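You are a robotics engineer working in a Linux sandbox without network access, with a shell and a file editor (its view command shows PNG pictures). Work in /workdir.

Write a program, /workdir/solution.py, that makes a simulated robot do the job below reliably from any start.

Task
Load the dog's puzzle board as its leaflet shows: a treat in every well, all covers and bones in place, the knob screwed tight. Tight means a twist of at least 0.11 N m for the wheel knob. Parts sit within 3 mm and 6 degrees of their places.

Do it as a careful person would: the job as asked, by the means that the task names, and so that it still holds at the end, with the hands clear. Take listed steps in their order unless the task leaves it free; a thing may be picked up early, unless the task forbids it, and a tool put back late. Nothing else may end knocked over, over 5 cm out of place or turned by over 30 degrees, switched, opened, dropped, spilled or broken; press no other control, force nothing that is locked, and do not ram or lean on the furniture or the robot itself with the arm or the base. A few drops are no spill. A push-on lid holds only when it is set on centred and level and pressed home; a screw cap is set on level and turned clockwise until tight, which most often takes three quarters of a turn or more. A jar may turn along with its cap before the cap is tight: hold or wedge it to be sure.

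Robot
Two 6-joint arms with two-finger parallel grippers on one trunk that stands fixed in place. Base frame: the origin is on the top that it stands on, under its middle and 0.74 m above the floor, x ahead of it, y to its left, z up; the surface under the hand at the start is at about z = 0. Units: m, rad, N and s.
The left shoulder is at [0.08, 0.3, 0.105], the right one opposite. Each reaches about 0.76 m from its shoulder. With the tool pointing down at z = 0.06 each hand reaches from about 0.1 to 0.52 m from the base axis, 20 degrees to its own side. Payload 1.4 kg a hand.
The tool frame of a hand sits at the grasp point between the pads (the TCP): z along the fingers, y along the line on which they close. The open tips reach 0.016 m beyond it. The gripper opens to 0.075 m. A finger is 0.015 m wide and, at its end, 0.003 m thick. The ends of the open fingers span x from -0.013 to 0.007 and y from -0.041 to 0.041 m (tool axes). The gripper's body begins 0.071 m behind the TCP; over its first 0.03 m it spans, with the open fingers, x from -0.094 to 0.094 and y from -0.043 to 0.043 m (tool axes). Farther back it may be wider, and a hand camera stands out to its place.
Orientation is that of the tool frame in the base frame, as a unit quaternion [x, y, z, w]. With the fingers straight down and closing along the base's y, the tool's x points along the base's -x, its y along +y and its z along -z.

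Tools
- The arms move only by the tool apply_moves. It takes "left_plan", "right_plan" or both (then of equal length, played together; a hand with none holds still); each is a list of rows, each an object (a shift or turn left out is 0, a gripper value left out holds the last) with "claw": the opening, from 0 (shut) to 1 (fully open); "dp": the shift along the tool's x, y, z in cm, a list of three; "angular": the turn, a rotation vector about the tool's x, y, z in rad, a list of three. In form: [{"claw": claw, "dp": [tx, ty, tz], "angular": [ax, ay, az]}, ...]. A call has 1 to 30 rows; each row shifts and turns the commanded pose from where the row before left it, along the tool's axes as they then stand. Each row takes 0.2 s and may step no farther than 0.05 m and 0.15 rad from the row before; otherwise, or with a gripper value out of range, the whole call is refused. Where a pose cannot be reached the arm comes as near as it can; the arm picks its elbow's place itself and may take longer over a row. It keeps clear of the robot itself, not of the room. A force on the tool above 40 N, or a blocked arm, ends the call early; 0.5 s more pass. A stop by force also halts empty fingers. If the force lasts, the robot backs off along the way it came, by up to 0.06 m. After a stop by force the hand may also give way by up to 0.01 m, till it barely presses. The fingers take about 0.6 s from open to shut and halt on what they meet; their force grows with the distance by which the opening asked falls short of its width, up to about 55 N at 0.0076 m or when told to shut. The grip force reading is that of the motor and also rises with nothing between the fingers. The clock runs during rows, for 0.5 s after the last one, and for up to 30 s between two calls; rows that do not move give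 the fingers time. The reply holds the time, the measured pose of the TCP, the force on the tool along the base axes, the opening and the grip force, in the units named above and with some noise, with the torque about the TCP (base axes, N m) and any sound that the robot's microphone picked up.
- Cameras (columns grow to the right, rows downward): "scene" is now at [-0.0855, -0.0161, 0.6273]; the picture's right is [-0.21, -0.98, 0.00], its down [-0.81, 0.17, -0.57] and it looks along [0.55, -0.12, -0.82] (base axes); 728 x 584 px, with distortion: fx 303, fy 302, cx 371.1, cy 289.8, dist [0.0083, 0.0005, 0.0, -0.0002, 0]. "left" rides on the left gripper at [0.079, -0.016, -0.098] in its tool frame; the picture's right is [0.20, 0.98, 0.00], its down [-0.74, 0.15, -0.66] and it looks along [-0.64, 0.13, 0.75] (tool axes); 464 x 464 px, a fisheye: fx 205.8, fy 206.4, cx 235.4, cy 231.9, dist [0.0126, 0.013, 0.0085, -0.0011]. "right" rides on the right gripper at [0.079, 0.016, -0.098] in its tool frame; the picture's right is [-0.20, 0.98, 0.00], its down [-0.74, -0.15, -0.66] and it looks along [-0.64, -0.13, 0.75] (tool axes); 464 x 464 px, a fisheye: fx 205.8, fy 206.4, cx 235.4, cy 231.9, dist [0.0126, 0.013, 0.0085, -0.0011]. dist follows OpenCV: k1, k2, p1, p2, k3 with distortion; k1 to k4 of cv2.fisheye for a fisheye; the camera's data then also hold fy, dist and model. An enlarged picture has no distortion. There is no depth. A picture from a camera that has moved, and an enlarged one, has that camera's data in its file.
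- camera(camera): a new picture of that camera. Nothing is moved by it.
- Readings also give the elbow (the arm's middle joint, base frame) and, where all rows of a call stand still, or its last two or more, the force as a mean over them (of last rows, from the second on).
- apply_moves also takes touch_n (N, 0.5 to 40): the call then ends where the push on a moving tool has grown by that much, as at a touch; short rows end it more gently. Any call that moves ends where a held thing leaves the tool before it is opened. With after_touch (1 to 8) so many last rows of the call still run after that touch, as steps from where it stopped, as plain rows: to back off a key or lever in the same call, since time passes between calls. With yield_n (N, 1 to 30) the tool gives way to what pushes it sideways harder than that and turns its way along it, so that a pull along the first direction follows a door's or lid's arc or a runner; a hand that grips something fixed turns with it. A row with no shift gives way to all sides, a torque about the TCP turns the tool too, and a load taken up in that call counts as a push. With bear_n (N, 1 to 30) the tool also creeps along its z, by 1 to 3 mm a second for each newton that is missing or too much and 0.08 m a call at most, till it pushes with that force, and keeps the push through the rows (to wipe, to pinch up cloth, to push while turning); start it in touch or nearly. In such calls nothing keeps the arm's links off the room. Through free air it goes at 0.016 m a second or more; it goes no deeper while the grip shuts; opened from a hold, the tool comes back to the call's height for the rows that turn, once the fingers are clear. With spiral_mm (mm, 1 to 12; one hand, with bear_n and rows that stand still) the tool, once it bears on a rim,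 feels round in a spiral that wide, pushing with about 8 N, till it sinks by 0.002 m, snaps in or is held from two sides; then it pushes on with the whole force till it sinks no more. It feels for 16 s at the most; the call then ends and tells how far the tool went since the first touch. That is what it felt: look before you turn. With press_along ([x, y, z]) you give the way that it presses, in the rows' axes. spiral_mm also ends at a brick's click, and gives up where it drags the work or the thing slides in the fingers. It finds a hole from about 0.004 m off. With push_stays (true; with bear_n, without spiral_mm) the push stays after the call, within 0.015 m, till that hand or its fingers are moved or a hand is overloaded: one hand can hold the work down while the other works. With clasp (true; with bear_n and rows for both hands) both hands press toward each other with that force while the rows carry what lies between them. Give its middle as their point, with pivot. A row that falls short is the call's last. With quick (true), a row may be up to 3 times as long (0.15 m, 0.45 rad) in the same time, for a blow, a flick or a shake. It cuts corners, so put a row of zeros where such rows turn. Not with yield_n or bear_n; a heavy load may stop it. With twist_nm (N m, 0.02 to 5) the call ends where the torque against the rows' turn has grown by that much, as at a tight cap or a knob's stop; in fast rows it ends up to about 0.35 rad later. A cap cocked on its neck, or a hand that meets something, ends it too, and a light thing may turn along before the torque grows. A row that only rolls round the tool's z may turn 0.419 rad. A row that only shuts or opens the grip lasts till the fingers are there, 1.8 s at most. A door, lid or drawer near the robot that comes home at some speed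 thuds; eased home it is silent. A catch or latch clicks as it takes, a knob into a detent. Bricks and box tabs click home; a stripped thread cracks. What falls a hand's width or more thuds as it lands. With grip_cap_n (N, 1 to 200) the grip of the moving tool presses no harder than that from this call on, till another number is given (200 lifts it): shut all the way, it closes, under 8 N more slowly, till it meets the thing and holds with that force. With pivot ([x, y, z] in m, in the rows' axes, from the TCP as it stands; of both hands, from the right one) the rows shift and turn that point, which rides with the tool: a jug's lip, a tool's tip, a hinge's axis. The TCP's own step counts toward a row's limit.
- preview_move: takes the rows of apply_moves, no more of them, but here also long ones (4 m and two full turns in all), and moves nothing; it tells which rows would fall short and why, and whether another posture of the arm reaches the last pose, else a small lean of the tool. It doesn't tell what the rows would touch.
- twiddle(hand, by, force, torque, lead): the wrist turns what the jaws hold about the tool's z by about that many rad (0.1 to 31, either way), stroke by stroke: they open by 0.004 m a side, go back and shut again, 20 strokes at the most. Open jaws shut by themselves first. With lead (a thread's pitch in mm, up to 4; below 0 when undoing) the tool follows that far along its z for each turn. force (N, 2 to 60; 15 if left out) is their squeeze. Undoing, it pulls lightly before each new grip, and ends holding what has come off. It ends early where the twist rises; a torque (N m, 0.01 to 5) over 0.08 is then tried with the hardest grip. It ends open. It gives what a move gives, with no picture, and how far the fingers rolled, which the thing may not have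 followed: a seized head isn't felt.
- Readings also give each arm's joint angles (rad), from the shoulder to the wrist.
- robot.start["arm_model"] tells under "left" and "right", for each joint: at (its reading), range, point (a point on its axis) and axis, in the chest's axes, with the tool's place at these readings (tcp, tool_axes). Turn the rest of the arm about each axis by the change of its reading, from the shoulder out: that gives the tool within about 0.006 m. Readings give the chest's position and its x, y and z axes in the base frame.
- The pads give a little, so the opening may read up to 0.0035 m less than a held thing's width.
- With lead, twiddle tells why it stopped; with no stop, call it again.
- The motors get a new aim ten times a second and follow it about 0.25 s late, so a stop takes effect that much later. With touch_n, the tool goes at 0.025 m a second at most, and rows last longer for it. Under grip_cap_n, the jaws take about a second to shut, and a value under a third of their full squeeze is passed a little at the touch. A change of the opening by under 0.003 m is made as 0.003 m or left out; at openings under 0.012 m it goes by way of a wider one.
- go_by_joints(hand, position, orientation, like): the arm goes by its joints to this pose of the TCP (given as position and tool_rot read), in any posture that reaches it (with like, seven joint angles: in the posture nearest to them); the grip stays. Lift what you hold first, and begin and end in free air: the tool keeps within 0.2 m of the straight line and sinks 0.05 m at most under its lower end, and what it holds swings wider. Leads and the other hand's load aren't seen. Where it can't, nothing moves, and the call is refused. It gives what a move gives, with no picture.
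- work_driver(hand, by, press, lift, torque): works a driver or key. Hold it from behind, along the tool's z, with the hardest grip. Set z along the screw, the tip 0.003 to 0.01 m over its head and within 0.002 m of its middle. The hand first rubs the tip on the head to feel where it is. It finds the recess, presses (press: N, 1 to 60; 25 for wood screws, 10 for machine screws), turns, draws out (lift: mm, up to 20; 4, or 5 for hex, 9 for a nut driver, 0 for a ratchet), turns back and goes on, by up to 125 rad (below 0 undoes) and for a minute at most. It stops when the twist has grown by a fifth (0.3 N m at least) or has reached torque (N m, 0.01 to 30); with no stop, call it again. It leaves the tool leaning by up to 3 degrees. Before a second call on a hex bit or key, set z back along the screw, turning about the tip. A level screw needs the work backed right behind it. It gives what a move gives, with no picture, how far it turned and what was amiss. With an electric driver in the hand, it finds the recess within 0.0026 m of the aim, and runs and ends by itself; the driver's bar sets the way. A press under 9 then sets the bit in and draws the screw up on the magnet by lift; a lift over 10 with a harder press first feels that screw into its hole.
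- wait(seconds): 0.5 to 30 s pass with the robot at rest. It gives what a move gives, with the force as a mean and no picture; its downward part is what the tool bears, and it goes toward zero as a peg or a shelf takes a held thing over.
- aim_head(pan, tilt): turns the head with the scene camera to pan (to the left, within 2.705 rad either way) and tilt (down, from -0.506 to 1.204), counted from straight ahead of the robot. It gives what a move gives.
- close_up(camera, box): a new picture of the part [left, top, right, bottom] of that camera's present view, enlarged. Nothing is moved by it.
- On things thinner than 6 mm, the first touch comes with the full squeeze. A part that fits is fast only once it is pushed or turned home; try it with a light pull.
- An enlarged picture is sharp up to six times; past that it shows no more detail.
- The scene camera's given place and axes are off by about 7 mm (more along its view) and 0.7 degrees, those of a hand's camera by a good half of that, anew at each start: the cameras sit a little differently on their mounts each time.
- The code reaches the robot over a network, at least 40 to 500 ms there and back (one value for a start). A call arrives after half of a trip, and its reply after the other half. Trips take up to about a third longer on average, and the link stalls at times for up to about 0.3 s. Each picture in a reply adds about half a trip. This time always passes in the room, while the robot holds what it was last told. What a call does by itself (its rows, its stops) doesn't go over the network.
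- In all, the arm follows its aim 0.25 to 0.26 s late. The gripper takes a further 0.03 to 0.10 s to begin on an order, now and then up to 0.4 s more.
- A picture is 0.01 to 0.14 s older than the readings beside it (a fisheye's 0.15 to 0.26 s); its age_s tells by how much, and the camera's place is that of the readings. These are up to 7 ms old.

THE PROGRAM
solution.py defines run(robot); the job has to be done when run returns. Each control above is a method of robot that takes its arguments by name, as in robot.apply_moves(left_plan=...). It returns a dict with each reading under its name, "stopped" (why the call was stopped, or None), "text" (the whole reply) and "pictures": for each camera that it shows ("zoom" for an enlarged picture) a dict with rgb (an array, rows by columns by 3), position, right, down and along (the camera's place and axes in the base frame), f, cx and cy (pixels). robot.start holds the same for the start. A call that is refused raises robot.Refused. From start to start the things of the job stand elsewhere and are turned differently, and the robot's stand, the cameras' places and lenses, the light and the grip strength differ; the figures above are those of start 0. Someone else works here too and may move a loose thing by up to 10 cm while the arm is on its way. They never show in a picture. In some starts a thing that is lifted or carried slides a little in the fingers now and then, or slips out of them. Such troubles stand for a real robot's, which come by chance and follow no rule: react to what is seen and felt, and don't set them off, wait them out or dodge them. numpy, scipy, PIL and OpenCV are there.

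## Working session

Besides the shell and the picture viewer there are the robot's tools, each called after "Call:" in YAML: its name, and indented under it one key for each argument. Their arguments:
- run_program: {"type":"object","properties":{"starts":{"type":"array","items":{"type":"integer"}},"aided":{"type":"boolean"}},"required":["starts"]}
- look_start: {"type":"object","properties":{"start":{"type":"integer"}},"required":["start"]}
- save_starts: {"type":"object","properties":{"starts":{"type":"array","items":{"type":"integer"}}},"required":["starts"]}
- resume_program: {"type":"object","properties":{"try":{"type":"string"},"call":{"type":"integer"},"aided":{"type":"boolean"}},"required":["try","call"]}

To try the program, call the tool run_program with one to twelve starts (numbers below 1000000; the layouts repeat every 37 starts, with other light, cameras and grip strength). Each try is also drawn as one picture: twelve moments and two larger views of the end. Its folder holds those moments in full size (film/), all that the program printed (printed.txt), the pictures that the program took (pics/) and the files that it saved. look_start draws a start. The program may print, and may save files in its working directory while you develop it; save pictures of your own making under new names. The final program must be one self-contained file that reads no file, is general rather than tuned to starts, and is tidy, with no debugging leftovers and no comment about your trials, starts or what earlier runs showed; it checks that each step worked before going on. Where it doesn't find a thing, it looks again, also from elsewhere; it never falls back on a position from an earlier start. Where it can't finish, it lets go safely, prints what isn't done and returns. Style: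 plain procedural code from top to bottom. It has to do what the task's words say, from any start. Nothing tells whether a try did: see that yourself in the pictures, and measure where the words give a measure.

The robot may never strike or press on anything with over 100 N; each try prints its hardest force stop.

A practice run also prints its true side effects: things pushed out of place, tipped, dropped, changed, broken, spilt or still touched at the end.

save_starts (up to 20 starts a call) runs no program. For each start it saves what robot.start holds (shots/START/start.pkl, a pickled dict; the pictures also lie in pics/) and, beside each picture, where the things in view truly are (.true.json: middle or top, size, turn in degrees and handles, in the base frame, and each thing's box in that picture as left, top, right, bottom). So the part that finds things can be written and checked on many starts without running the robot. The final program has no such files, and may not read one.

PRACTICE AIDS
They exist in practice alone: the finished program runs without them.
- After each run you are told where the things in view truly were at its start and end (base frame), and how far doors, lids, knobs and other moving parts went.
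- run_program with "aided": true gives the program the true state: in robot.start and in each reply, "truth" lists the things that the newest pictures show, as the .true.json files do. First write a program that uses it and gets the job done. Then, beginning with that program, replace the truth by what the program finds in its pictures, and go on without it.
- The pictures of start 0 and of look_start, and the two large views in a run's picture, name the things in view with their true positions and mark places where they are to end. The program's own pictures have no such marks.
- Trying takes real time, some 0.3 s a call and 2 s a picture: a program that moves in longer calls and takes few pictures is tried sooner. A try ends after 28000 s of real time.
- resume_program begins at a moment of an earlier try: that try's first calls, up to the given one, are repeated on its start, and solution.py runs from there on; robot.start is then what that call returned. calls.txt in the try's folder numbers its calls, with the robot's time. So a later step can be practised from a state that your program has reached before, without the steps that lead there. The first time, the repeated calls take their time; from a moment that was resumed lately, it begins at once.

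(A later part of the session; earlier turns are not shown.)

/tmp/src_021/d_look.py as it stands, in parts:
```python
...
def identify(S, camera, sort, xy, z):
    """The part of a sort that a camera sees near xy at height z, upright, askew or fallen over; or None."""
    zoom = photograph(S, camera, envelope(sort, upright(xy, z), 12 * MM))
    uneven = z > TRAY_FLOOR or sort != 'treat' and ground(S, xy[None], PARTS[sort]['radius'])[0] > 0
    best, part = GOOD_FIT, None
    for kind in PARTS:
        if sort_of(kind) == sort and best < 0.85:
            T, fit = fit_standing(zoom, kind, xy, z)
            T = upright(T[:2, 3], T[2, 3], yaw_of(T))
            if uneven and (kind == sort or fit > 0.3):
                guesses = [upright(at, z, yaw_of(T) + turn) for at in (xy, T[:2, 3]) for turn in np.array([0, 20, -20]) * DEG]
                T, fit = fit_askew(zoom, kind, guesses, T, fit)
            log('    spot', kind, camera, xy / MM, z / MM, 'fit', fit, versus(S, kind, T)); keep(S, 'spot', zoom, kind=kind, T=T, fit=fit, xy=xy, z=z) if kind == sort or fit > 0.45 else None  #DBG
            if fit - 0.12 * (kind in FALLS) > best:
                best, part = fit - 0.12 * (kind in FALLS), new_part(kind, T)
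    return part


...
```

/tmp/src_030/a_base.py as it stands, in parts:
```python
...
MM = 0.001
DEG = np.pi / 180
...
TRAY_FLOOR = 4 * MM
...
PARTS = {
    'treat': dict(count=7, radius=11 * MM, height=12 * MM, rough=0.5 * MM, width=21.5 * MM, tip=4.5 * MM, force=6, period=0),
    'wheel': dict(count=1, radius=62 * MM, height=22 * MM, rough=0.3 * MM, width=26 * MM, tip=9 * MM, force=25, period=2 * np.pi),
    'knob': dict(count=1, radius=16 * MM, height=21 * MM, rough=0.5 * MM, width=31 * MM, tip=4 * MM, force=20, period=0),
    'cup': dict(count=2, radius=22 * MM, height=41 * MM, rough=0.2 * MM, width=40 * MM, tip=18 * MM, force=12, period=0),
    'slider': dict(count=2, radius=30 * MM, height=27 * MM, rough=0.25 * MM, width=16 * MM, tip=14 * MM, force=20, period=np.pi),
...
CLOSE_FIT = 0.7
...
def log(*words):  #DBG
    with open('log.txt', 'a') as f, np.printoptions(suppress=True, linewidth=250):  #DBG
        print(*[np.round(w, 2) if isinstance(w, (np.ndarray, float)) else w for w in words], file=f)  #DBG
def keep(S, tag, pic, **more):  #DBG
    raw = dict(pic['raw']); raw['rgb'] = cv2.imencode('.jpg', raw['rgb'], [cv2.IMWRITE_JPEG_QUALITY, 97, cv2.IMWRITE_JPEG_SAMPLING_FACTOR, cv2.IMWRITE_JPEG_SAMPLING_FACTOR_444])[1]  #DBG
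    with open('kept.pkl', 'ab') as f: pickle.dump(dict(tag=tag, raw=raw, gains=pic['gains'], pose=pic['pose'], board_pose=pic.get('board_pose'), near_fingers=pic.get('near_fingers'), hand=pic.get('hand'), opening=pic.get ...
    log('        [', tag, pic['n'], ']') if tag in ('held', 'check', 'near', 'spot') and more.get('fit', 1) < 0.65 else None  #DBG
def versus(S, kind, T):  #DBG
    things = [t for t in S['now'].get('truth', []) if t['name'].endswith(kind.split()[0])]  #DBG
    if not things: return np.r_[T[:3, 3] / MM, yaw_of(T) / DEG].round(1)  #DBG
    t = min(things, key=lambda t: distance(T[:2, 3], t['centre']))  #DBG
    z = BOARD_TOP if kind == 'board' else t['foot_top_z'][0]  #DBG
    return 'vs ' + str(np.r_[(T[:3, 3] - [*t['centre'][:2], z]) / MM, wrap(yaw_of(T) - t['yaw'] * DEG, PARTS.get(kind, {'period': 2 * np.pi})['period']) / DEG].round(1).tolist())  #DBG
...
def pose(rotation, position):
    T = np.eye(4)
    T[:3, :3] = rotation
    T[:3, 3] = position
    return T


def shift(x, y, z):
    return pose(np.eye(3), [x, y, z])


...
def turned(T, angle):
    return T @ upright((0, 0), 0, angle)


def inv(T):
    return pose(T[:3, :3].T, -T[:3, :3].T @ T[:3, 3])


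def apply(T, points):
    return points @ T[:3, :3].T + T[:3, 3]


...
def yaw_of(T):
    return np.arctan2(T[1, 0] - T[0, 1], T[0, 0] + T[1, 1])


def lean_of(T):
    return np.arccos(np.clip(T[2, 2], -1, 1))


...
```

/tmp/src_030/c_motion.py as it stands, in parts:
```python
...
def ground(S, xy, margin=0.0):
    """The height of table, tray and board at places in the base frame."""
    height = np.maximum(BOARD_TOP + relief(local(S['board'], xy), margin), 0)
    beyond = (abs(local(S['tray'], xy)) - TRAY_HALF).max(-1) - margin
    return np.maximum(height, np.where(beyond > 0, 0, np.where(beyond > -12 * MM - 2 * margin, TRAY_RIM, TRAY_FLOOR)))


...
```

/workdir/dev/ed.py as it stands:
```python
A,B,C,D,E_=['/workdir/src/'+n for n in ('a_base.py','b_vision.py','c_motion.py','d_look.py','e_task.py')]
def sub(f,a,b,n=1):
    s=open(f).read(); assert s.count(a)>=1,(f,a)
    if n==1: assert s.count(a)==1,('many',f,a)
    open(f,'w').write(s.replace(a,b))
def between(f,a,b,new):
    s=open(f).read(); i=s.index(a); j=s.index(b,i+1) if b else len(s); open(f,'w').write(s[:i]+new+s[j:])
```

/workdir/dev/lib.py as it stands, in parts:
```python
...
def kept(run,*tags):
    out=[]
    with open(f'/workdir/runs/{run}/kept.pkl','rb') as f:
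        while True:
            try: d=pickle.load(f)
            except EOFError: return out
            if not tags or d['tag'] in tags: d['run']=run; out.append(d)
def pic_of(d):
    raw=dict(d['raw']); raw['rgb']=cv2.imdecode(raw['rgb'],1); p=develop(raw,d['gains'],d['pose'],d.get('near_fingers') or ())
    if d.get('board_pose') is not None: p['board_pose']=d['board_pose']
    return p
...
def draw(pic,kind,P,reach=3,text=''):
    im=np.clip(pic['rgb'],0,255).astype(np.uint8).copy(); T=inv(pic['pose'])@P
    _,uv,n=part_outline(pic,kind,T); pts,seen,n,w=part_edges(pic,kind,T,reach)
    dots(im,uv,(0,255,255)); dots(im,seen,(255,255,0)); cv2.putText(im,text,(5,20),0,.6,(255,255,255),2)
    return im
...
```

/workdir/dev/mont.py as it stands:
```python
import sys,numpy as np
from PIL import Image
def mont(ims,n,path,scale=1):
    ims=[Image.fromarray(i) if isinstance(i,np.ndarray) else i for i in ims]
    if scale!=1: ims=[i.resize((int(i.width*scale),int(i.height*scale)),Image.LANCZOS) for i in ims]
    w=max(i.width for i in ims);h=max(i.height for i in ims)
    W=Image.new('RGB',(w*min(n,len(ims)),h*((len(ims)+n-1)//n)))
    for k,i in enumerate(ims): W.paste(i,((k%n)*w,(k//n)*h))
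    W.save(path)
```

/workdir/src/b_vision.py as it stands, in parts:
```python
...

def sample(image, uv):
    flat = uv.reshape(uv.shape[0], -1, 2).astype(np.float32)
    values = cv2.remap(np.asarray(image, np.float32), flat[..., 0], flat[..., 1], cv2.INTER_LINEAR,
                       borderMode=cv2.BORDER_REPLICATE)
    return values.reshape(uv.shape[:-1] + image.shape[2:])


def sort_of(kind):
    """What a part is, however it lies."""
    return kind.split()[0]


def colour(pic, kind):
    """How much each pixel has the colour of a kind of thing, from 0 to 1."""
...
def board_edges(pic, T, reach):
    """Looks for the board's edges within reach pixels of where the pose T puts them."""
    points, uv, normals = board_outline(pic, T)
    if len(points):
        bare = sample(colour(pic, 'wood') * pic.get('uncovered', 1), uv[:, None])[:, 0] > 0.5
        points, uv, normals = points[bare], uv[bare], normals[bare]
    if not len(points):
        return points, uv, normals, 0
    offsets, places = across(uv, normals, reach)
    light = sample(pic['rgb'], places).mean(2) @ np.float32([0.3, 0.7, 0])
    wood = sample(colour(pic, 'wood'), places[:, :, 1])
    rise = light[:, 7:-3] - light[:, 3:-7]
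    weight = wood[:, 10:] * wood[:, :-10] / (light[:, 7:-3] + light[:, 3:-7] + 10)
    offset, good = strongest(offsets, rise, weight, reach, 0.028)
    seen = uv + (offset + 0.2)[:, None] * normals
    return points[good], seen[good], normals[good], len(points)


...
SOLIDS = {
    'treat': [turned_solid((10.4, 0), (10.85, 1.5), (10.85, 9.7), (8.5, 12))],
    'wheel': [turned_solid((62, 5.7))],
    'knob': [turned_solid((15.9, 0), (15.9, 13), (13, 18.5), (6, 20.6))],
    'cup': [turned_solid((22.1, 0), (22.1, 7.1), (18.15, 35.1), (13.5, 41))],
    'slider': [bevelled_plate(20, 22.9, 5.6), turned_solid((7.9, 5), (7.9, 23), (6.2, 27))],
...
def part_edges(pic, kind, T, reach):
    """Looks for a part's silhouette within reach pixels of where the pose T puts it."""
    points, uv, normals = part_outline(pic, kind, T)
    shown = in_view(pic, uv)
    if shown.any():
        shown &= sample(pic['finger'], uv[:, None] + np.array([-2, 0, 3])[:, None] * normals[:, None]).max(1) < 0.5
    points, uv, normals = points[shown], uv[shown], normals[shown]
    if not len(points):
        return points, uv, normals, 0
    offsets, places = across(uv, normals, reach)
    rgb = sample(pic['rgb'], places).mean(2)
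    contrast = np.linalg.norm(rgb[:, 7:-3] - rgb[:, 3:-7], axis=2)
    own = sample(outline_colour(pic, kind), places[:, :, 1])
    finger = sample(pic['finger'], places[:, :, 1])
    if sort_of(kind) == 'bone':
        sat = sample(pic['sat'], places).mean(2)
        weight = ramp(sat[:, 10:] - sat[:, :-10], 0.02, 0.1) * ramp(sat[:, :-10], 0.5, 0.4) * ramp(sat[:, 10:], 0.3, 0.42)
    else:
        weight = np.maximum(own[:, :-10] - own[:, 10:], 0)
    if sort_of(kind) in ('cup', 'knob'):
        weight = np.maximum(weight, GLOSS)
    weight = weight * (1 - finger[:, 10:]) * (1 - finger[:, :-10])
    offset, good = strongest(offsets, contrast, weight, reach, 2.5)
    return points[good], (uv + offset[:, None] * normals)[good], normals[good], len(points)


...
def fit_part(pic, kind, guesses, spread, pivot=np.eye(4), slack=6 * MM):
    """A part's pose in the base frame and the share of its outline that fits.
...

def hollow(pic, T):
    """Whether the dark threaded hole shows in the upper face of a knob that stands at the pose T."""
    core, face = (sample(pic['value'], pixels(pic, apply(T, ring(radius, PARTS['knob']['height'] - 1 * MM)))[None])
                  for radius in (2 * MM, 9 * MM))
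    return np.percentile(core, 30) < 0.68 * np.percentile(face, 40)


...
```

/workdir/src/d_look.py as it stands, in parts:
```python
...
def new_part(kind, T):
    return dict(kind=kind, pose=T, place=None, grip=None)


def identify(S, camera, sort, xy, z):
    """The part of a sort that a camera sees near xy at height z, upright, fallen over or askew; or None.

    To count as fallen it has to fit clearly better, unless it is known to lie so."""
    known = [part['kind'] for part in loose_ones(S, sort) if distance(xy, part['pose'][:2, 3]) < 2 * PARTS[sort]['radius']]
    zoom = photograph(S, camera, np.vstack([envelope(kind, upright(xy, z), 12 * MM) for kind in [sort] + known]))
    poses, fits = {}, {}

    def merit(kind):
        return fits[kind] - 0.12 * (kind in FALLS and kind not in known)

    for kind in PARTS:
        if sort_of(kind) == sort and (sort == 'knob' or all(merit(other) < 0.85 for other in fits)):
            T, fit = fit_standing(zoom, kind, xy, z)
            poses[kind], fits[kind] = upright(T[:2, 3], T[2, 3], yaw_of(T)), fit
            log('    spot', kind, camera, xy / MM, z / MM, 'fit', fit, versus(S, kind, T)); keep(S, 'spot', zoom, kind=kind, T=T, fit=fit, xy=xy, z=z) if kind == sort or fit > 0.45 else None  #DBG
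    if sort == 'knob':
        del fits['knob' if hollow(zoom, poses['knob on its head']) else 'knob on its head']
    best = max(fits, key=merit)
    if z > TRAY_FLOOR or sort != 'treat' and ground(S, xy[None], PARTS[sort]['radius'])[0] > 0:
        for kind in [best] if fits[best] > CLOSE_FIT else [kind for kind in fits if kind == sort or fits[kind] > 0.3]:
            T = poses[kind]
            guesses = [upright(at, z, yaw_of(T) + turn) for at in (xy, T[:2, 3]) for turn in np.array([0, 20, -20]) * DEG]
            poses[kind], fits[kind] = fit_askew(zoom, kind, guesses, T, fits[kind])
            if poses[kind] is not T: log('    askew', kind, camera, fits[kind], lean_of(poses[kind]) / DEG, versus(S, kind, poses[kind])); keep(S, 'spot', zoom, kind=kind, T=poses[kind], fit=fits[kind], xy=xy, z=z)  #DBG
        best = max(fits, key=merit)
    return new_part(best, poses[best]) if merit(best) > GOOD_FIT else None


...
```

```bash
cd /workdir && grep -c "spot .* on its" runs/02[3-9]*/log.txt runs/030*/log.txt | grep -v ":0"; cd dev; cat > tumble_eval.py <<'EOF'
import sys; sys.path.insert(0,'/workdir/dev')
from lib import *
import lib

def nearest_stance(sort, T):
    ways = [(kind, turned(T, turn) @ inv(PARTS[kind].get('lie', np.eye(4)))) for kind in PARTS if sort_of(kind) == sort
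            for turn in np.arange(0, 2 * np.pi - 1e-6, PARTS[sort]['period'] or 5 * DEG)]
    return min(ways, key=lambda way: lean_of(way[1]))

def fit_tumbled(pic, sort, xy, z, N=None):
    shape = PARTS[sort]
    middle = shift(0, 0, (0.2 if sort in ('wheel','slider') else 0.5) * shape['height'])
    turns = Rotation.random(N or (1200 if sort in ('slider', 'bone') else 300), 0).as_matrix()
    turns = turns[turns[:, 2, 2] > {'wheel': 0.7, 'bone': -0.4}.get(sort, -1)]
    points = apply(inv(middle), np.vstack(SOLIDS[sort]))
    guesses = np.array([pose(R, [*xy, z - 3 * MM - (points @ R[2]).min()]) @ inv(middle) for R in turns])
    spread = np.array([8 * MM] * 3 + [12 * DEG, 12 * DEG, 12 * DEG if shape['period'] else 1e-3])
    T, fit = max((fit_part(pic, sort, batch, spread, middle, 10 * MM) for batch in np.array_split(guesses, 10)), key=lambda found: found[1])
    T, fit = fit_part(pic, sort, [T], spread, middle, 2 * MM)
    return (*nearest_stance(sort, T), fit)

if __name__=='__main__':
    ims=[]
    for r in sys.argv[1].split(','):
        seen=set()
        for d in kept(r,'spot'):
            if 'xy' not in d or d['n'] in seen: continue
            if not eval(sys.argv[2]): continue
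            seen.add(d['n']); p=pic_of(d); t=time.time()
            k,T,f=fit_tumbled(p,sort_of(d['kind']),d['xy'],d['z'])
            print(r,d['n'],d.get('hand'),d['kind'],round(d['fit'],2),'->',k,round(f,2),'lean',round(lean_of(T)/DEG),'yaw',round(yaw_of(T)/DEG),(T[:3,3]/MM).round(1),'d',((T-d['T'])[:3,3]/MM).round(1),round(time.time()-t,1),'s',flush=True)
            ims.append(draw(p,k,T,3,f"{d['n']} {k} {f:.2f}"))
            if len(ims)>=int(sys.argv[3]): break
    ims=[cv2.resize(i,(380,380)) for i in ims]
    while len(ims)%4: ims.append(ims[0]*0)
    cv2.imwrite('/workdir/pics/show.png',np.vstack([np.hstack(ims[k:k+4]) for k in range(0,len(ims),4)])[...,::-1])
EOF
python tumble_eval.py 030_start45 "d['kind']=='cup' and d['z']>0.02" 16
```

```text
runs/023_start0/log.txt:10
runs/023_start1/log.txt:14
runs/023_start10/log.txt:28
runs/023_start13/log.txt:10
runs/023_start14/log.txt:8
runs/023_start15/log.txt:15
runs/023_start16/log.txt:8
runs/023_start17/log.txt:10
runs/023_start18/log.txt:28
runs/023_start19/log.txt:22
runs/023_start5/log.txt:8
runs/023_start9/log.txt:30
runs/026_start0/log.txt:55
runs/027_start13/log.txt:48
runs/028_start13/log.txt:4
runs/029_start0/log.txt:6
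runs/030_start39/log.txt:12
runs/030_start40/log.txt:8
runs/030_start41/log.txt:12
runs/030_start43/log.txt:100
runs/030_start44/log.txt:10
runs/030_start45/log.txt:76
runs/030_start48/log.txt:10
runs/030_start49/log.txt:24
runs/030_start51/log.txt:18
runs/030_start53/log.txt:8
runs/030_start55/log.txt:20
runs/030_start56/log.txt:8
030_start45 199 None cup 0.2 -> cup on its side 0.87 lean 42 yaw -132 [337.7 -49.6  31.8] d [ -2.3 -19.   -1.7] 0.6 s
030_start45 206 right cup 0.28 -> cup on its side 0.89 lean 42 yaw -130 [337.4 -51.2  32. ] d [-4.3 -6.7  4. ] 0.6 s
030_start45 210 None cup 0.23 -> cup on its side 0.85 lean 42 yaw -132 [337.6 -49.5  31.6] d [ -2.9 -18.7  -2. ] 0.6 s
030_start45 216 right cup 0.29 -> cup on its side 0.97 lean 42 yaw -137 [338.3 -47.2  31.1] d [2.1 1.7 1.7] 0.6 s
030_start45 218 right cup 0.2 -> cup on its side 0.97 lean 42 yaw -137 [338.3 -47.3  31.1] d [-13.  -14.3  -2.3] 0.6 s
030_start45 224 None cup 0.2 -> cup on its side 0.86 lean 42 yaw -132 [337.6 -49.5  31.6] d [ -2.2 -18.9  -2. ] 0.6 s
030_start45 230 right cup 0.18 -> cup on its side 0.9 lean 41 yaw -130 [336.8 -50.3  32.1] d [-13.6 -16.6   1.9] 0.6 s
030_start45 232 right cup 0.29 -> cup on its side 0.89 lean 41 yaw -130 [336.9 -50.4  32.3] d [-4.3 -6.3  7. ] 0.6 s
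030_start45 237 None cup 0.2 -> cup on its side 0.86 lean 42 yaw -132 [337.6 -49.6  31.8] d [ -2.1 -19.   -1.9] 0.6 s
030_start45 243 right cup 0.26 -> cup on its side 0.91 lean 41 yaw -131 [337.1 -50.8  32.3] d [-5.6 -5.9  2.4] 0.7 s
030_start45 245 right cup 0.17 -> cup on its side 0.91 lean 41 yaw -131 [337.1 -50.8  32.2] d [-3.8 -6.4  5.1] 0.6 s
030_start45 250 None cup 0.2 -> cup on its side 0.85 lean 42 yaw -132 [337.8 -49.6  31.6] d [ -2.4 -19.   -1.6] 0.6 s
030_start45 256 right cup 0.18 -> cup on its side 0.51 lean 17 yaw -28 [354.1 -42.3  29.2] d [ 5.6  9.2 -2.4] 0.6 s
030_start45 258 right cup 0.14 -> cup on its side 0.4 lean 2 yaw 124 [326.4 -17.9  23.4] d [-33.6  42.1 -10. ] 0.6 s
030_start45 259 right cup 0.22 -> cup on its side 0.52 lean 6 yaw -4 [351.3 -41.9  27.9] d [ 1.6 -8.3 -7.5] 0.6 s
030_start45 264 None cup 0.2 -> cup on its side 0.86 lean 42 yaw -132 [337.5 -49.5  31.8] d [ -2.7 -18.9  -1.4] 0.6 s
```

View /workdir/pics/show.png

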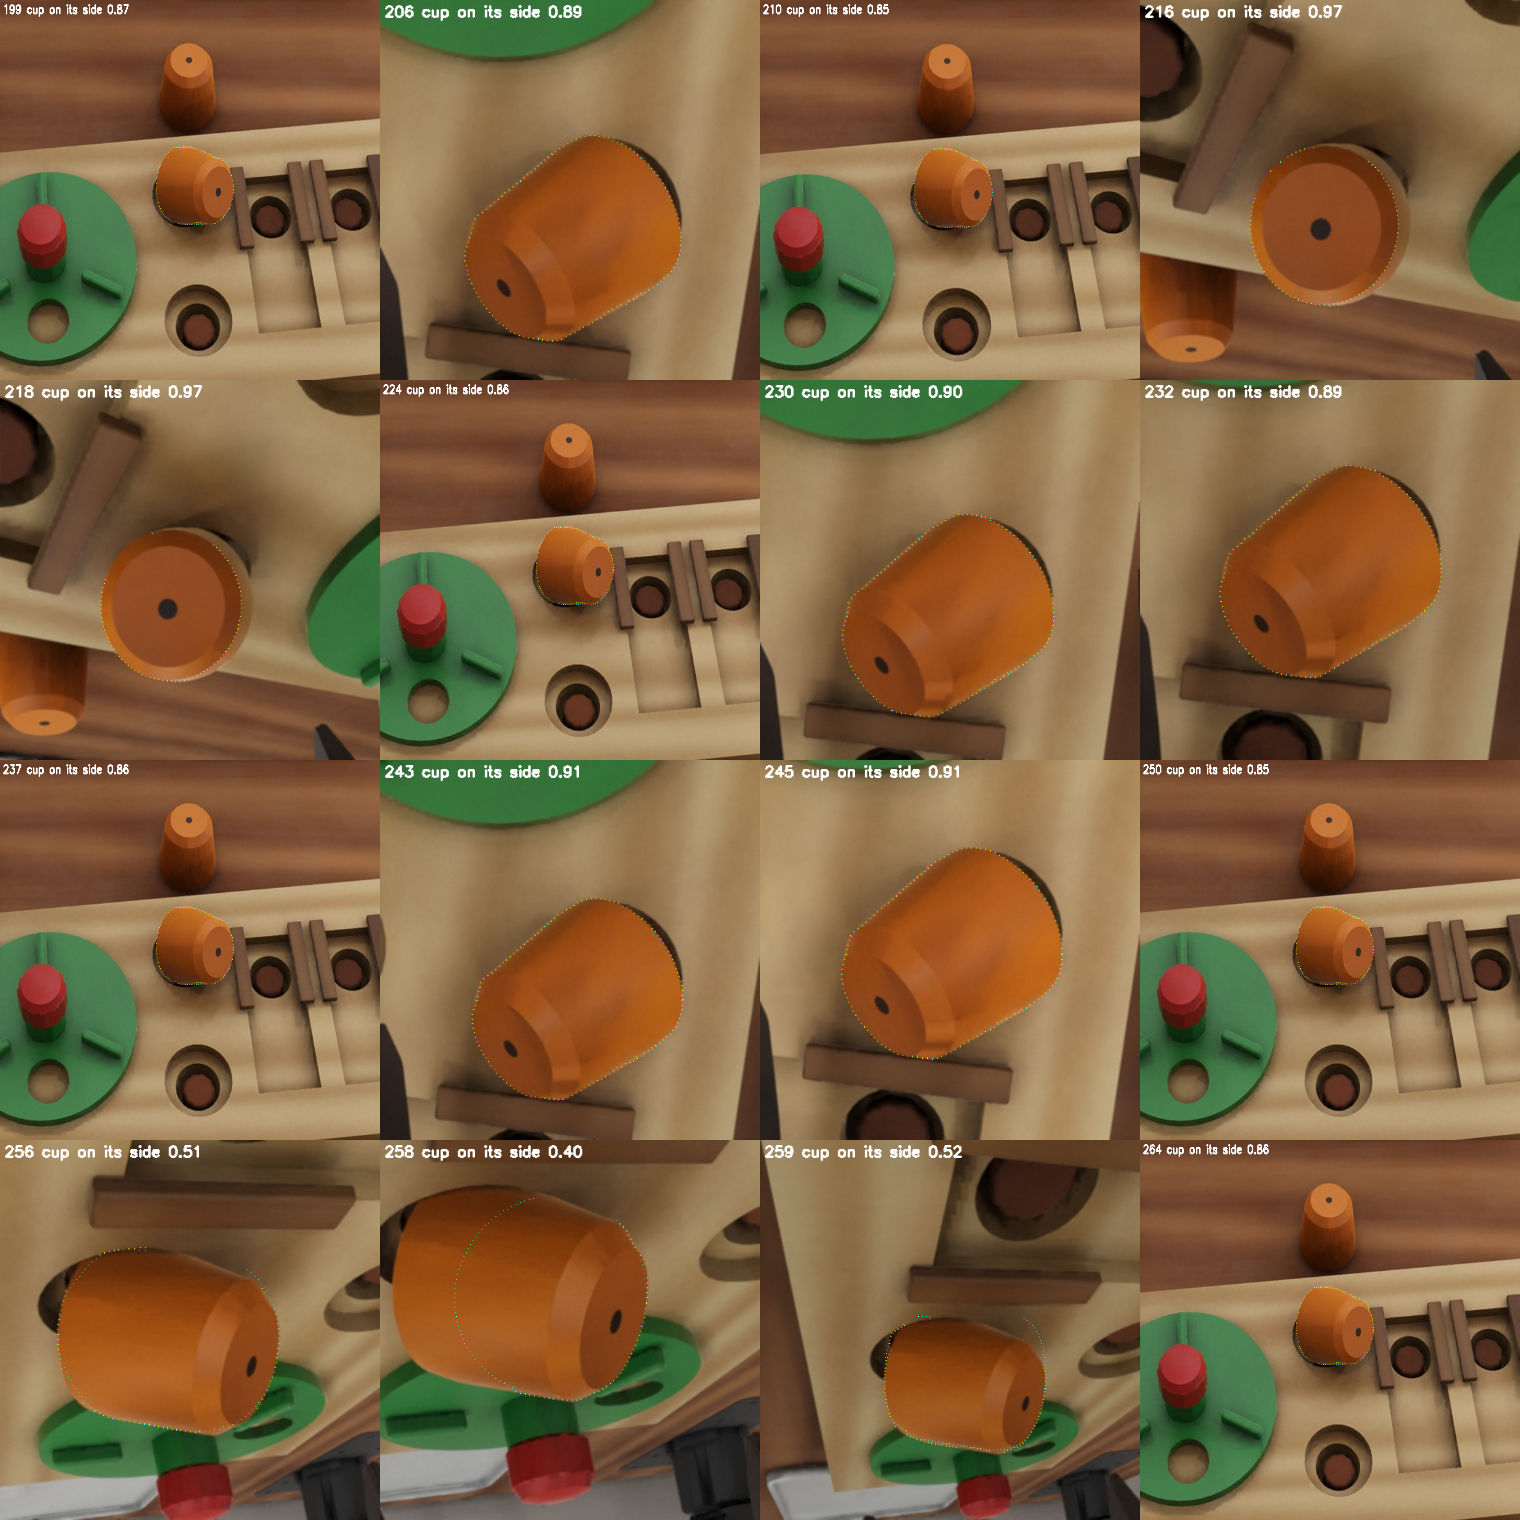

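```bash
cd /workdir/dev; cat > tumble2.py <<'EOF'
import sys; sys.path.insert(0,'/workdir/dev')
from lib import *
from tumble_eval import nearest_stance
def fit_tumbled(pic, sort, xy, z, N, B, again):
    shape = PARTS[sort]
    middle = shift(0, 0, (0.2 if sort in ('wheel','slider') else 0.5) * shape['height'])
    turns = Rotation.random(N*(3 if sort in ('slider', 'bone') else 1), 0).as_matrix()
    turns = turns[turns[:, 2, 2] > {'wheel': 0.7, 'bone': -0.4}.get(sort, -1)]
    points = apply(inv(middle), np.vstack(SOLIDS[sort]))
    guesses = np.array([pose(R, [*xy, z - 3 * MM - (points @ R[2]).min()]) @ inv(middle) for R in turns])
    spread = np.array([8 * MM] * 3 + [12 * DEG, 12 * DEG, 12 * DEG if shape['period'] else 1e-3])
    found = [fit_part(pic, sort, batch, spread, middle, 12 * MM) for batch in np.array_split(guesses, B)]
    found = [fit_part(pic, sort, [T], spread, middle, 8 * MM) for T, _ in sorted(found, key=lambda f: -f[1])[:again]]
    T, fit = max(found, key=lambda found: found[1])
    return (*nearest_stance(sort, T), fit)
cases=[]; count={}
for r in ('026_start0','027_start13','029_start0','030_start45','030_start44','030_start51','030_start39'):
    seen=set()
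    for d in kept(r,'spot'):
        if 'xy' not in d: continue
        key=(d['kind'],bool(d.get('hand')))
        if d['fit']>0.87 and count.get(key,0)<3 and d['n'] not in seen or (r=='030_start45' and d['n'] in (256,258,259) and d['n'] not in seen):
            count[key]=count.get(key,0)+1; seen.add(d['n']); cases.append(d)
print(len(cases))
for d in cases:
    p=pic_of(d); out=[]
    for N,B,a in ((300,10,1),(400,25,6)):
        t=time.time(); k,T,f=fit_tumbled(p,sort_of(d['kind']),d['xy'],d['z'],N,B,a)
        out.append(f"{k:20s} {f:.2f} lean {lean_of(T)/DEG:3.0f} d {np.linalg.norm((T-d['T'])[:3,3])/MM:4.1f} {time.time()-t:.1f}s")
    print(f"{d['run'][:3]} {d['n']:4d} {str(d.get('hand')):5s} {d['kind']:18s} {d['fit']:.2f} |",' | '.join(out),flush=True)
EOF
python tumble2.py
```

```text
56
026  208 None  cup on its head    0.98 | cup on its head      0.98 lean   1 d  0.4 0.6s | cup on its head      0.99 lean   1 d  0.4 1.0s
026  209 None  slider             0.97 | slider               0.96 lean   1 d  1.6 1.2s | slider               0.96 lean   1 d  1.6 1.9s
026  210 None  slider             1.00 | slider               1.00 lean   1 d  1.3 1.3s | slider               1.00 lean   1 d  1.3 2.1s
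026  211 None  bone               0.99 | bone                 0.99 lean   1 d  0.2 1.9s | bone on its side     0.91 lean  21 d 11.0 2.9s
026  212 None  bone               1.00 | bone                 1.00 lean   1 d  0.2 1.9s | bone                 1.00 lean   1 d  0.2 2.9s
026  222 None  cup on its head    0.98 | cup on its head      0.98 lean   1 d  0.4 0.5s | cup on its head      0.99 lean   1 d  0.4 0.9s
026  223 None  slider             0.97 | slider               0.96 lean   1 d  1.5 1.2s | slider               0.96 lean   1 d  1.5 1.8s
026  225 None  bone               0.99 | bone                 0.99 lean   1 d  0.2 1.8s | bone on its side     0.94 lean  21 d 11.1 2.9s
026  236 None  cup on its head    0.98 | cup on its head      0.98 lean   1 d  0.5 0.6s | cup on its head      0.98 lean   1 d  0.4 1.0s
026  289 None  cup on its side    0.93 | cup on its side      0.92 lean   1 d  0.3 0.6s | cup on its side      0.94 lean   1 d  0.8 1.0s
026  296 right cup on its side    0.93 | cup on its side      0.90 lean   2 d  0.6 0.7s | cup on its side      0.91 lean   2 d  0.7 1.1s
026  301 None  cup                1.00 | cup                  1.00 lean   0 d  0.2 0.6s | cup                  1.00 lean   0 d  0.2 1.0s
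026  308 left  cup                0.98 | cup                  0.97 lean   0 d  0.0 0.6s | cup                  0.98 lean   0 d  0.0 1.2s
026  345 right slider             1.00 | slider               1.00 lean   1 d  0.2 1.5s | slider               1.00 lean   1 d  0.2 2.3s
026  356 right slider             0.99 | slider               0.98 lean   0 d  0.0 1.5s | slider               0.98 lean   0 d  0.0 2.3s
026  367 right bone               1.00 | bone                 1.00 lean   0 d  0.0 2.2s | bone                 1.00 lean   0 d  0.0 2.9s
026  378 right bone               0.99 | bone                 0.99 lean   1 d  0.0 1.9s | bone                 0.99 lean   1 d  0.0 3.1sTraceback (most recent call last):
  File "/workdir/dev/tumble2.py", line 28, in <module>
    t=time.time(); k,T,f=fit_tumbled(p,sort_of(d['kind']),d['xy'],d['z'],N,B,a)
                         ~~~~~~~~~~~^^^^^^^^^^^^^^^^^^^^^^^^^^^^^^^^^^^^^^^^^^^
  File "/workdir/dev/tumble2.py", line 12, in fit_tumbled
    found = [fit_part(pic, sort, batch, spread, middle, 12 * MM) for batch in np.array_split(guesses, B)]
             ~~~~~~~~^^^^^^^^^^^^^^^^^^^^^^^^^^^^^^^^^^^^^^^^^^^
  File "<string>", line 825, in fit_part
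  File "<string>", line 490, in align
  File "<string>", line 822, in edges
  File "<string>", line 763, in part_edges
  File "<string>", line 756, in part_outline
  File "<string>", line 392, in sample
ValueError: cannot reshape array of size 0 into shape (0,newaxis,2)
```

```bash
cd /workdir && python - <<'EOF'
import sys; sys.path.insert(0,'dev')
from ed import *
sub(B,"""def sample(image, uv):
    flat =""","""def sample(image, uv):
    if not uv.size:
        return np.zeros(uv.shape[:-1] + image.shape[2:], np.float32)
    flat =""")
sub(B,"""    if len(points):
        bare = sample(colour(pic, 'wood') * pic.get('uncovered', 1), uv[:, None])[:, 0] > 0.5
        points, uv, normals = points[bare], uv[bare], normals[bare]
""","""    bare = sample(colour(pic, 'wood') * pic.get('uncovered', 1), uv[:, None])[:, 0] > 0.5
    points, uv, normals = points[bare], uv[bare], normals[bare]
""")
sub(B,"""    if shown.any():
        shown &= sample(pic['finger'], uv[:, None] + np.array([-2, 0, 3])[:, None] * normals[:, None]).max(1) < 0.5
""","""    shown &= sample(pic['finger'], uv[:, None] + np.array([-2, 0, 3])[:, None] * normals[:, None]).max(1) < 0.5
""")
EOF
cd dev; python tumble2.py 2>&1 | tail -n +18
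```

```text
026  378 right bone               0.99 | bone                 0.99 lean   1 d  0.0 2.3s | bone                 0.99 lean   1 d  0.0 3.4s
027  249 None  bone on its end    0.99 | bone on its end      0.98 lean   1 d  0.5 1.9s | bone on its side     1.00 lean  19 d  7.9 2.9s
027  257 None  bone on its end    0.99 | bone on its end      0.98 lean   1 d  0.9 1.9s | bone on its side     1.00 lean  19 d  9.9 2.9s
027  265 None  bone on its end    0.99 | bone on its side     1.00 lean  20 d 10.6 1.9s | bone on its side     1.00 lean  20 d 10.6 2.8s
029  208 None  cup on its side    0.91 | cup on its head      0.98 lean   1 d  3.1 0.6s | cup on its head      0.98 lean   1 d  3.1 1.0s
029  214 left  cup on its head    0.92 | cup on its head      0.73 lean   1 d  4.0 0.7s | cup on its head      0.74 lean   1 d  4.0 1.1s
029  219 None  cup on its side    0.98 | cup on its side      0.91 lean   1 d  0.5 0.6s | cup on its side      0.92 lean   0 d  0.4 1.1s
029  225 right cup on its side    0.97 | cup on its head      0.61 lean   7 d  3.2 0.7s | cup on its side      0.97 lean   1 d  0.2 1.1s
029  230 None  cup                1.00 | cup                  1.00 lean   0 d  0.2 0.6s | cup                  1.00 lean   0 d  0.2 1.0s
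029  237 left  cup                0.97 | cup                  0.97 lean   0 d  0.0 0.6s | cup                  0.97 lean   0 d  0.0 1.2s
029  250 right slider             1.00 | slider               1.00 lean   1 d  0.1 1.4s | slider               1.00 lean   1 d  0.1 2.1s
029  272 right bone               1.00 | bone                 1.00 lean   0 d  0.0 2.1s | bone                 1.00 lean   0 d  0.0 3.3s
030    4 None  treat              1.00 | treat on its side    1.00 lean  18 d  6.3 0.6s | treat on its side    1.00 lean  18 d  6.3 1.1s
030    5 None  treat              1.00 | treat on its side    1.00 lean  14 d  6.1 0.6s | treat on its side    1.00 lean  14 d  6.1 1.0s
030    6 None  treat              1.00 | treat on its side    1.00 lean  88 d 14.0 0.6s | treat on its side    1.00 lean  88 d 13.8 1.0s
030   11 None  wheel              1.00 | wheel                0.99 lean   0 d  3.9 0.4s | wheel                0.99 lean   0 d  3.9 0.9s
030   12 None  knob               0.99 | knob on its side     0.95 lean  21 d 15.7 0.6s | knob                 0.98 lean   1 d  7.5 1.0s
030   14 None  cup                0.99 | cup                  0.98 lean   0 d  2.9 0.6s | cup                  0.98 lean   0 d  2.8 1.1s
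030   55 None  wheel              0.99 | wheel                0.99 lean   0 d  0.2 0.4s | wheel                0.99 lean   0 d  0.2 0.9s
030   56 None  knob               0.98 | knob                 0.99 lean   1 d  1.1 0.6s | knob                 0.99 lean   1 d  0.5 1.1s
030   64 left  treat              1.00 | treat                0.99 lean   2 d  0.2 0.7s | treat                0.99 lean   2 d  0.2 1.2s
030   73 left  treat              1.00 | treat                1.00 lean   8 d  0.6 0.7s | treat on its side    1.00 lean  80 d 11.4 1.2s
030   82 left  treat              1.00 | treat                1.00 lean   9 d  0.8 0.7s | treat on its side    1.00 lean  79 d 11.4 1.2s
030  131 None  wheel              0.99 | wheel                0.99 lean   0 d  0.2 0.4s | wheel                0.99 lean   0 d  0.2 0.9s
030  132 None  knob               0.99 | knob                 0.99 lean   1 d  0.9 0.6s | knob                 0.99 lean   1 d  0.8 1.0s
030  147 right wheel              0.99 | wheel                1.00 lean   0 d  0.0 0.4s | wheel                1.00 lean   0 d  0.0 0.9s
030  162 right knob               0.93 | knob                 0.93 lean   1 d  0.2 0.6s | knob                 0.94 lean   1 d  0.3 1.2s
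030  165 right knob               0.98 | knob                 0.98 lean   1 d  0.4 0.6s | knob                 0.98 lean   1 d  0.4 1.2s
030  194 left  cup                0.96 | cup                  0.97 lean   0 d  0.0 0.7s | cup                  0.97 lean   0 d  0.0 1.3s
030  256 right cup                0.18 | cup on its side      0.98 lean  42 d 13.3 0.7s | cup on its side      0.99 lean  42 d 13.2 1.2s
030  258 right cup                0.14 | cup on its side      0.36 lean  11 d 29.2 0.6s | cup on its side      0.61 lean   7 d 23.6 1.1s
030  259 right cup                0.22 | cup on its side      0.56 lean  14 d  9.9 0.7s | cup on its side      0.64 lean   7 d  9.6 1.2s
030  293 right cup on its side    0.95 | cup on its side      0.82 lean  41 d  1.0 0.7s | cup on its side      0.82 lean  41 d  1.0 1.3s
030  161 right wheel              0.99 | wheel                0.99 lean   0 d  0.0 0.4s | wheel                0.99 lean   0 d  0.0 0.9s
030  165 left  wheel              1.00 | wheel                1.00 lean   0 d  0.0 0.4s | wheel                1.00 lean   0 d  0.0 0.9s
030   56 None  knob on its side   0.88 | knob                 0.93 lean   4 d  7.9 0.6s | knob                 0.94 lean  13 d  9.6 1.1s
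030  179 left  knob               0.87 | knob on its head     0.91 lean   3 d  6.7 0.7s | knob on its head     0.91 lean   3 d  6.7 1.3s
030   57 None  knob on its side   0.91 | knob on its side     0.91 lean  15 d  5.6 0.6s | knob on its side     0.94 lean  15 d  5.4 1.1s
030   77 None  knob on its side   0.91 | knob on its side     0.93 lean  15 d  6.1 0.6s | knob on its side     0.94 lean  21 d  4.7 1.1s
030  185 right knob on its head   0.91 | knob                 0.92 lean   2 d  7.4 0.7s | knob on its head     0.93 lean   1 d  0.5 1.3s
```

```bash
cd /workdir && python - <<'EOF'
import sys; sys.path.insert(0,'dev')
from ed import *
sub(B,"""def hollow(pic, T):""",'''def nearest_stance(sort, T):
    """The kind, and the pose in that kind's frame, that leans least when a part has the pose T."""
    ways = [(kind, turned(T, turn) @ inv(PARTS[kind].get('lie', np.eye(4)))) for kind in PARTS if sort_of(kind) == sort
            for turn in np.arange(0, 359 * DEG, PARTS[sort]['period'] or 5 * DEG)]
    return min(ways, key=lambda way: lean_of(way[1]))


def fit_tumbled(pic, sort, xy, z):
    """The kind and pose of a part that lies any way round near xy on a surface at height z, and how well it fits."""
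    shape = PARTS[sort]
    middle = shift(0, 0, (0.2 if sort in ('wheel', 'slider') else 0.5) * shape['height'])
    points = apply(inv(middle), np.vstack(SOLIDS[sort]))
    turns = Rotation.random(1200 if sort in ('slider', 'bone') else 400, 0).as_matrix()
    turns = turns[turns[:, 2, 2] > {'wheel': 0.7, 'bone': -0.1, 'treat': -0.1}.get(sort, -1)]
    guesses = np.array([pose(R, [*xy, z - 3 * MM - (points @ R[2]).min()]) @ inv(middle) for R in turns])
    spread = np.array([8 * MM, 8 * MM, 8 * MM, 12 * DEG, 12 * DEG, 12 * DEG if shape['period'] else 1e-3])
    found = sorted((fit_part(pic, sort, batch, spread, middle, 12 * MM) for batch in np.array_split(guesses, 25)),
                   key=lambda found: -found[1])
    found = [fit_part(pic, sort, [T], spread, middle, 8 * MM) for T, _ in found[:6]]
    return max(((*nearest_stance(sort, T), fit) for T, fit in found), key=lambda way: way[2] - 0.15 * lean_of(way[1]))


def hollow(pic, T):''')
between(D,"    if z > TRAY_FLOOR or sort != 'treat' and ground(","    return new_part(best, poses[best])",'''    uneven = z > TRAY_FLOOR or sort != 'treat' and ground(S, xy[None], PARTS[sort]['radius'])[0] > 0
    if uneven and fits[best] < 0.85:
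        kind, T, fit = fit_tumbled(zoom, sort, xy, z)
        log('    tumbled', kind, camera, fit, lean_of(T) / DEG, versus(S, kind, T)); keep(S, 'spot', zoom, kind=kind, T=T, fit=fit, xy=xy, z=z) if fit > 0.6 else None  #DBG
        if fit > max(fits[best] + 0.15, CLOSE_FIT):
            return new_part(kind, T)
''')
EOF
sed -n '/^def identify/,/^def loose_parts/p' src/d_look.py; awk '/^slider 1 time/{f=1} /^bone 1/{f=0} f' runs/030_start40/log.txt | grep -v "travel\| board \|\[ spot\|\[ check" | cut -c1-170 | sed -n 1,110p
```

```text
def identify(S, camera, sort, xy, z):
    """The part of a sort that a camera sees near xy at height z, upright, fallen over or askew; or None.

    To count as fallen it has to fit clearly better, unless it is known to lie so."""
    known = [part['kind'] for part in loose_ones(S, sort) if distance(xy, part['pose'][:2, 3]) < 2 * PARTS[sort]['radius']]
    zoom = photograph(S, camera, np.vstack([envelope(kind, upright(xy, z), 12 * MM) for kind in [sort] + known]))
    poses, fits = {}, {}

    def merit(kind):
        return fits[kind] - 0.12 * (kind in FALLS and kind not in known)

    for kind in PARTS:
        if sort_of(kind) == sort and (sort == 'knob' or all(merit(other) < 0.85 for other in fits)):
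            T, fit = fit_standing(zoom, kind, xy, z)
            poses[kind], fits[kind] = upright(T[:2, 3], T[2, 3], yaw_of(T)), fit
            log('    spot', kind, camera, xy / MM, z / MM, 'fit', fit, versus(S, kind, T)); keep(S, 'spot', zoom, kind=kind, T=T, fit=fit, xy=xy, z=z) if kind == sort or fit > 0.45 else None  #DBG
    if sort == 'knob':
        del fits['knob' if hollow(zoom, poses['knob on its head']) else 'knob on its head']
    best = max(fits, key=merit)
    uneven = z > TRAY_FLOOR or sort != 'treat' and ground(S, xy[None], PARTS[sort]['radius'])[0] > 0
    if uneven and fits[best] < 0.85:
        kind, T, fit = fit_tumbled(zoom, sort, xy, z)
        log('    tumbled', kind, camera, fit, lean_of(T) / DEG, versus(S, kind, T)); keep(S, 'spot', zoom, kind=kind, T=T, fit=fit, xy=xy, z=z) if fit > 0.6 else None  #DBG
        if fit > max(fits[best] + 0.15, CLOSE_FIT):
            return new_part(kind, T)
    return new_part(best, poses[best]) if merit(best) > GOOD_FIT else None


def loose_parts(S, camera, pic, sort, near, count, reach=None):
slider 1 time 849.3 call 528
  plan slider right 0.03 tilt 0.0 turn -90.0 from [ 282.87 -277.39    3.62] via False
      miss [-1.11 -1.21  2.25] [-0.08 -0.9   0.27  0.04  0.25 -0.16]
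    spot slider right [ 281.87 -278.39] 0.0 fit 1.0 vs [-1.4, 2.6, 2.0, 0.6]
    near look 0.97 [-0.37  0.15 -0.47] vs [-1.8, 2.8, 1.5, 0.4]
      settle [2.25 0.95 0.25] [ 0.14 -0.09 -0.01]
      settle [-0.2   0.15 -0.85] [-0.2   0.47 -0.12]
    gripped 15.8 16.2
      miss [1.15 1.67 3.78] [ 0.12 -0.17 -0.66  0.24  0.14  0.12]
      held 0.99 [-0.22  0.42  0.04  0.11  0.04  0.15]
     miss [-1.5  -4.62 18.22  0.86  0.78 -0.39]
      settle [-1.36 -0.12 -1.46] [-0.19  0.66 -0.23]
      settle [ 1.21 -0.31 -1.  ] [-0.01 -0.31  0.07]
      settle [ 0.13 -0.68 -0.31] [-0.26 -0.07 -0.  ]
      settle [-0.08 -0.29 -0.13] [-0.1  0.1 -0. ]
      held 0.99 [ 0.16  0.02 -0.09 -0.05 -0.09 -0.04]
     miss [-0.65 -1.92 -1.83 -0.63  0.22  0.12]
      settle [ 0.82 -1.14 -0.61] [ 0.37 -0.15  0.14]
      settle [0.1  0.43 2.25] [ 0.37 -0.14 -0.03]
      settle [-0.28  0.99  0.34] [ 0.05 -0.15 -0.02]
      settle [-0.24  0.71 -0.38] [-0.36  0.24 -0.01]
      held 1.0 [-0.16 -0.19  0.4  -0.1  -0.19 -0.01]
     miss [ 0.08 -0.74 -0.63  0.22 -0.52 -0.01]
      settle [ 0.55 -0.59 -1.68] [-0.12 -0.02  0.15]
      settle [-0.75  0.12 -0.81] [-0.2   0.07 -0.01]
      settle [-0.55 -0.47 -0.8 ] [-0.2   0.06 -0.01]
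      settle [-0.09  0.15  1.31] [ 0.44 -0.07 -0.1 ]
      held 1.0 [-0.06  0.    0.1   0.05  0.25  0.05]
     miss [-0.21 -0.11  1.07  0.03  0.54 -0.01]
      pressed [ 1.    0.65 11.22] [-3.2, -1.9, 3.0]
   STUCK slider 1
      held 1.0 [ 0.27  0.06 -0.51  0.17  0.7  -0.16]
     miss [-0.75 -0.66  3.9   0.54  0.99  0.45]
      settle [0.51 1.16 1.86] [ 0.52 -0.28 -0.13]
      settle [-0.08 -0.12  1.87] [ 0.2  -0.29 -0.13]
      settle [-0.13  0.11 -1.95] [-0.29  0.18  0.06]
      settle [-0.43  0.54 -0.47] [-0.29  0.18  0.06]
      held 1.0 [-0.24 -0.24  0.55 -0.07  0.14  0.02]
     miss [-0.48 -1.18 -1.69  0.25 -0.58 -0.04]
      settle [-0.28 -0.7  -1.35] [-0.1   0.1  -0.13]
      settle [ 0.59  0.31 -0.34] [ 0.23 -0.22  0.18]
      settle [ 0.   -0.17  0.45] [ 0.06 -0.06  0.19]
      held 0.99 [ 0.05  0.03 -0.06  0.   -0.37  0.03]
     miss [-0.65 -0.34 -0.35 -0.39 -0.11 -0.16]
      settle [ 1.31 -0.88  1.74] [-0.11 -0.07  0.01]
      settle [-0.    1.05 -0.1 ] [-0.11 -0.06 -0.16]
      settle [-0.9  -0.73 -2.57] [ 0.05  0.1  -0.16]
      settle [-0.11 -0.03  1.01] [ 0.13  0.02 -0.16]
      held 1.0 [-0.08 -0.05  0.2   0.04  0.25 -0.  ]
     miss [ 1.16  1.09  2.21  0.34  0.51 -0.15]
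      settle [-0.08  0.06  1.53] [ 0.12 -0.08  0.15]
      settle [0.02 0.06 1.33] [ 0.12 -0.08  0.15]
      settle [ 0.06  0.42 -1.49] [-0.29  0.32  0.01]
      settle [ 0.33 -0.02 -1.96] [ 0.03  0.   -0.01]
    spot slider scene [ 252. -479.] 0.0 fit 1.0 vs [-0.8, 5.2, 5.5, 0.6]
    spot bone scene [ 291.2 -396.8] 0.0 fit 1.0 vs [2.1, 0.4, 0.0, 0.9]
    spot bone scene [ 196.  -374.4] 0.0 fit 1.0 vs [0.9, -0.6, 0.5, 0.7]
  walls (np.float64(-0.8), np.float64(0.45000000000000107))
  survey found {'treat': 7, 'wheel': 1, 'knob': 1, 'cup': 2, 'slider': 2, 'bone': 2}
      miss [ 3.49 -0.29  0.5 ] [-0.21  0.27 -0.49 -0.08  0.44 -0.01]
      held 1.0 [-0.09  0.16 -0.28  0.06  0.1   0.05]
     miss [-2.6  -0.13 15.55  0.39  0.6  -0.36]
      settle [-0.31  0.49  1.28] [0.29 0.23 0.04]
      settle [-0.79  0.34 -1.1 ] [-0.19 -0.11  0.04]
      settle [ 0.32 -0.75 -1.08] [-0.19 -0.11  0.04]
      settle [1.21 0.11 0.71] [-0.11 -0.19 -0.45]
      held 1.0 [ 0.29  0.04 -0.22 -0.07 -0.13 -0.19]
     miss [-1.72  0.14  0.83 -0.38 -0.04  0.78]
      settle [ 0.27 -0.25  0.69] [0.12 0.11 0.04]
      held 0.98 [ 0.08  0.02 -0.12 -0.04 -0.05  0.06]
     miss [-1.3   1.45  0.69  0.23  0.07 -0.53]
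      settle [ 0.97 -0.54  0.07] [0.07 0.24 0.2 ]
      settle [-1.14  0.2  -1.54] [-0.17 -0.01  0.04]
      settle [-0.84 -0.04  0.55] [-0.09  0.08 -0.12]
      settle [ 0.06 -0.03  0.36] [-0.09  0.08 -0.12]
      held 0.99 [-0.23 -0.19  0.48 -0.07 -0.06  0.07]
     miss [ 0.61 -0.97 -0.35 -0.39 -0.16  0.32]
      settle [ 0.18  0.34 -0.85] [ 0.08 -0.31  0.  ]
      held 0.98 [ 0.12  0.14 -0.29  0.03  0.11 -0.02]
     miss [ 0.13 -0.55 -0.43 -0.17  0.09  0.14]
      pressed [-0.11  0.81 12.19] [-6.0, -3.8, 2.8]
      held 1.0 [ 0.24 -0.19 -0.66  0.42 -0.12 -0.33]
     miss [-0.03 -0.85  8.36 -0.16  1.04 -0.26]
      pressed [ 0.56  1.07 13.79] [-3.5, -0.3, 6.0]
      held 0.98 [ 0.35 -0.73 -0.9   0.63 -0.38 -0.9 ]
     miss [-0.82 -1.8   6.2  -0.68  1.53  0.13]
      pressed [-0.14  1.83 14.17] [-2.3, -1.3, 7.1]
      held 0.92 [ 0.45 -0.89 -1.03  0.71 -0.76 -1.12]
     miss [-0.77 -1.63  6.12 -0.71  1.35  0.31]
      pressed [-0.21  1.64 14.09] [-0.8, -1.1, 5.9]
      held 0.9 [ 0.52 -0.97 -1.24  0.76 -1.04 -1.35]
     miss [-0.51 -1.35  5.88 -0.71  1.4   0.61]
   STUCK slider 1
      held 0.95 [ 0.28 -0.97 -1.08  0.77 -0.   -1.29]
     miss [-1.84 -1.36  2.52 -0.65  2.1   1.89]
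      settle [-0.11  1.9   2.51] [ 0.15 -0.23 -0.09]
      settle [ 0.21 -0.07 -0.56] [-0.01 -0.08  0.08]
      held 0.93 [ 0.2   0.12 -0.18  0.58 -0.78  0.21]
     miss [ 0.1  -0.24 -0.62 -0.93  0.58 -0.16]
      pressed [-0.45 -0.08 13.05] [1.7, 2.4, 6.2]
      held 0.91 [-0.18  0.04  0.15  0.48 -0.29  0.38]
     miss [ 0.29  1.52  7.9  -0.46  0.17 -0.45]
      pressed [-0.59 -0.68 14.48] [-1.1, -0.6, 7.2]
      held 0.93 [-0.13  0.15 -0.11  0.56 -0.56  0.63]
     miss [-0.47  1.37  7.57 -0.48  1.15 -0.36]
      pressed [-0.38 -0.56 15.72] [-2.4, -1.4, 7.8]
      held 0.96 [ 0.01  0.16 -0.39  0.59 -1.3   0.65]
     miss [-0.94  0.86  7.15 -0.12  1.68 -0.68]
      pressed [ 0.13 -0.74 15.22] [-1.5, -1.3, 7.8]
      held 0.94 [-0.19 -0.03 -0.08  0.51 -0.89  0.61]
```

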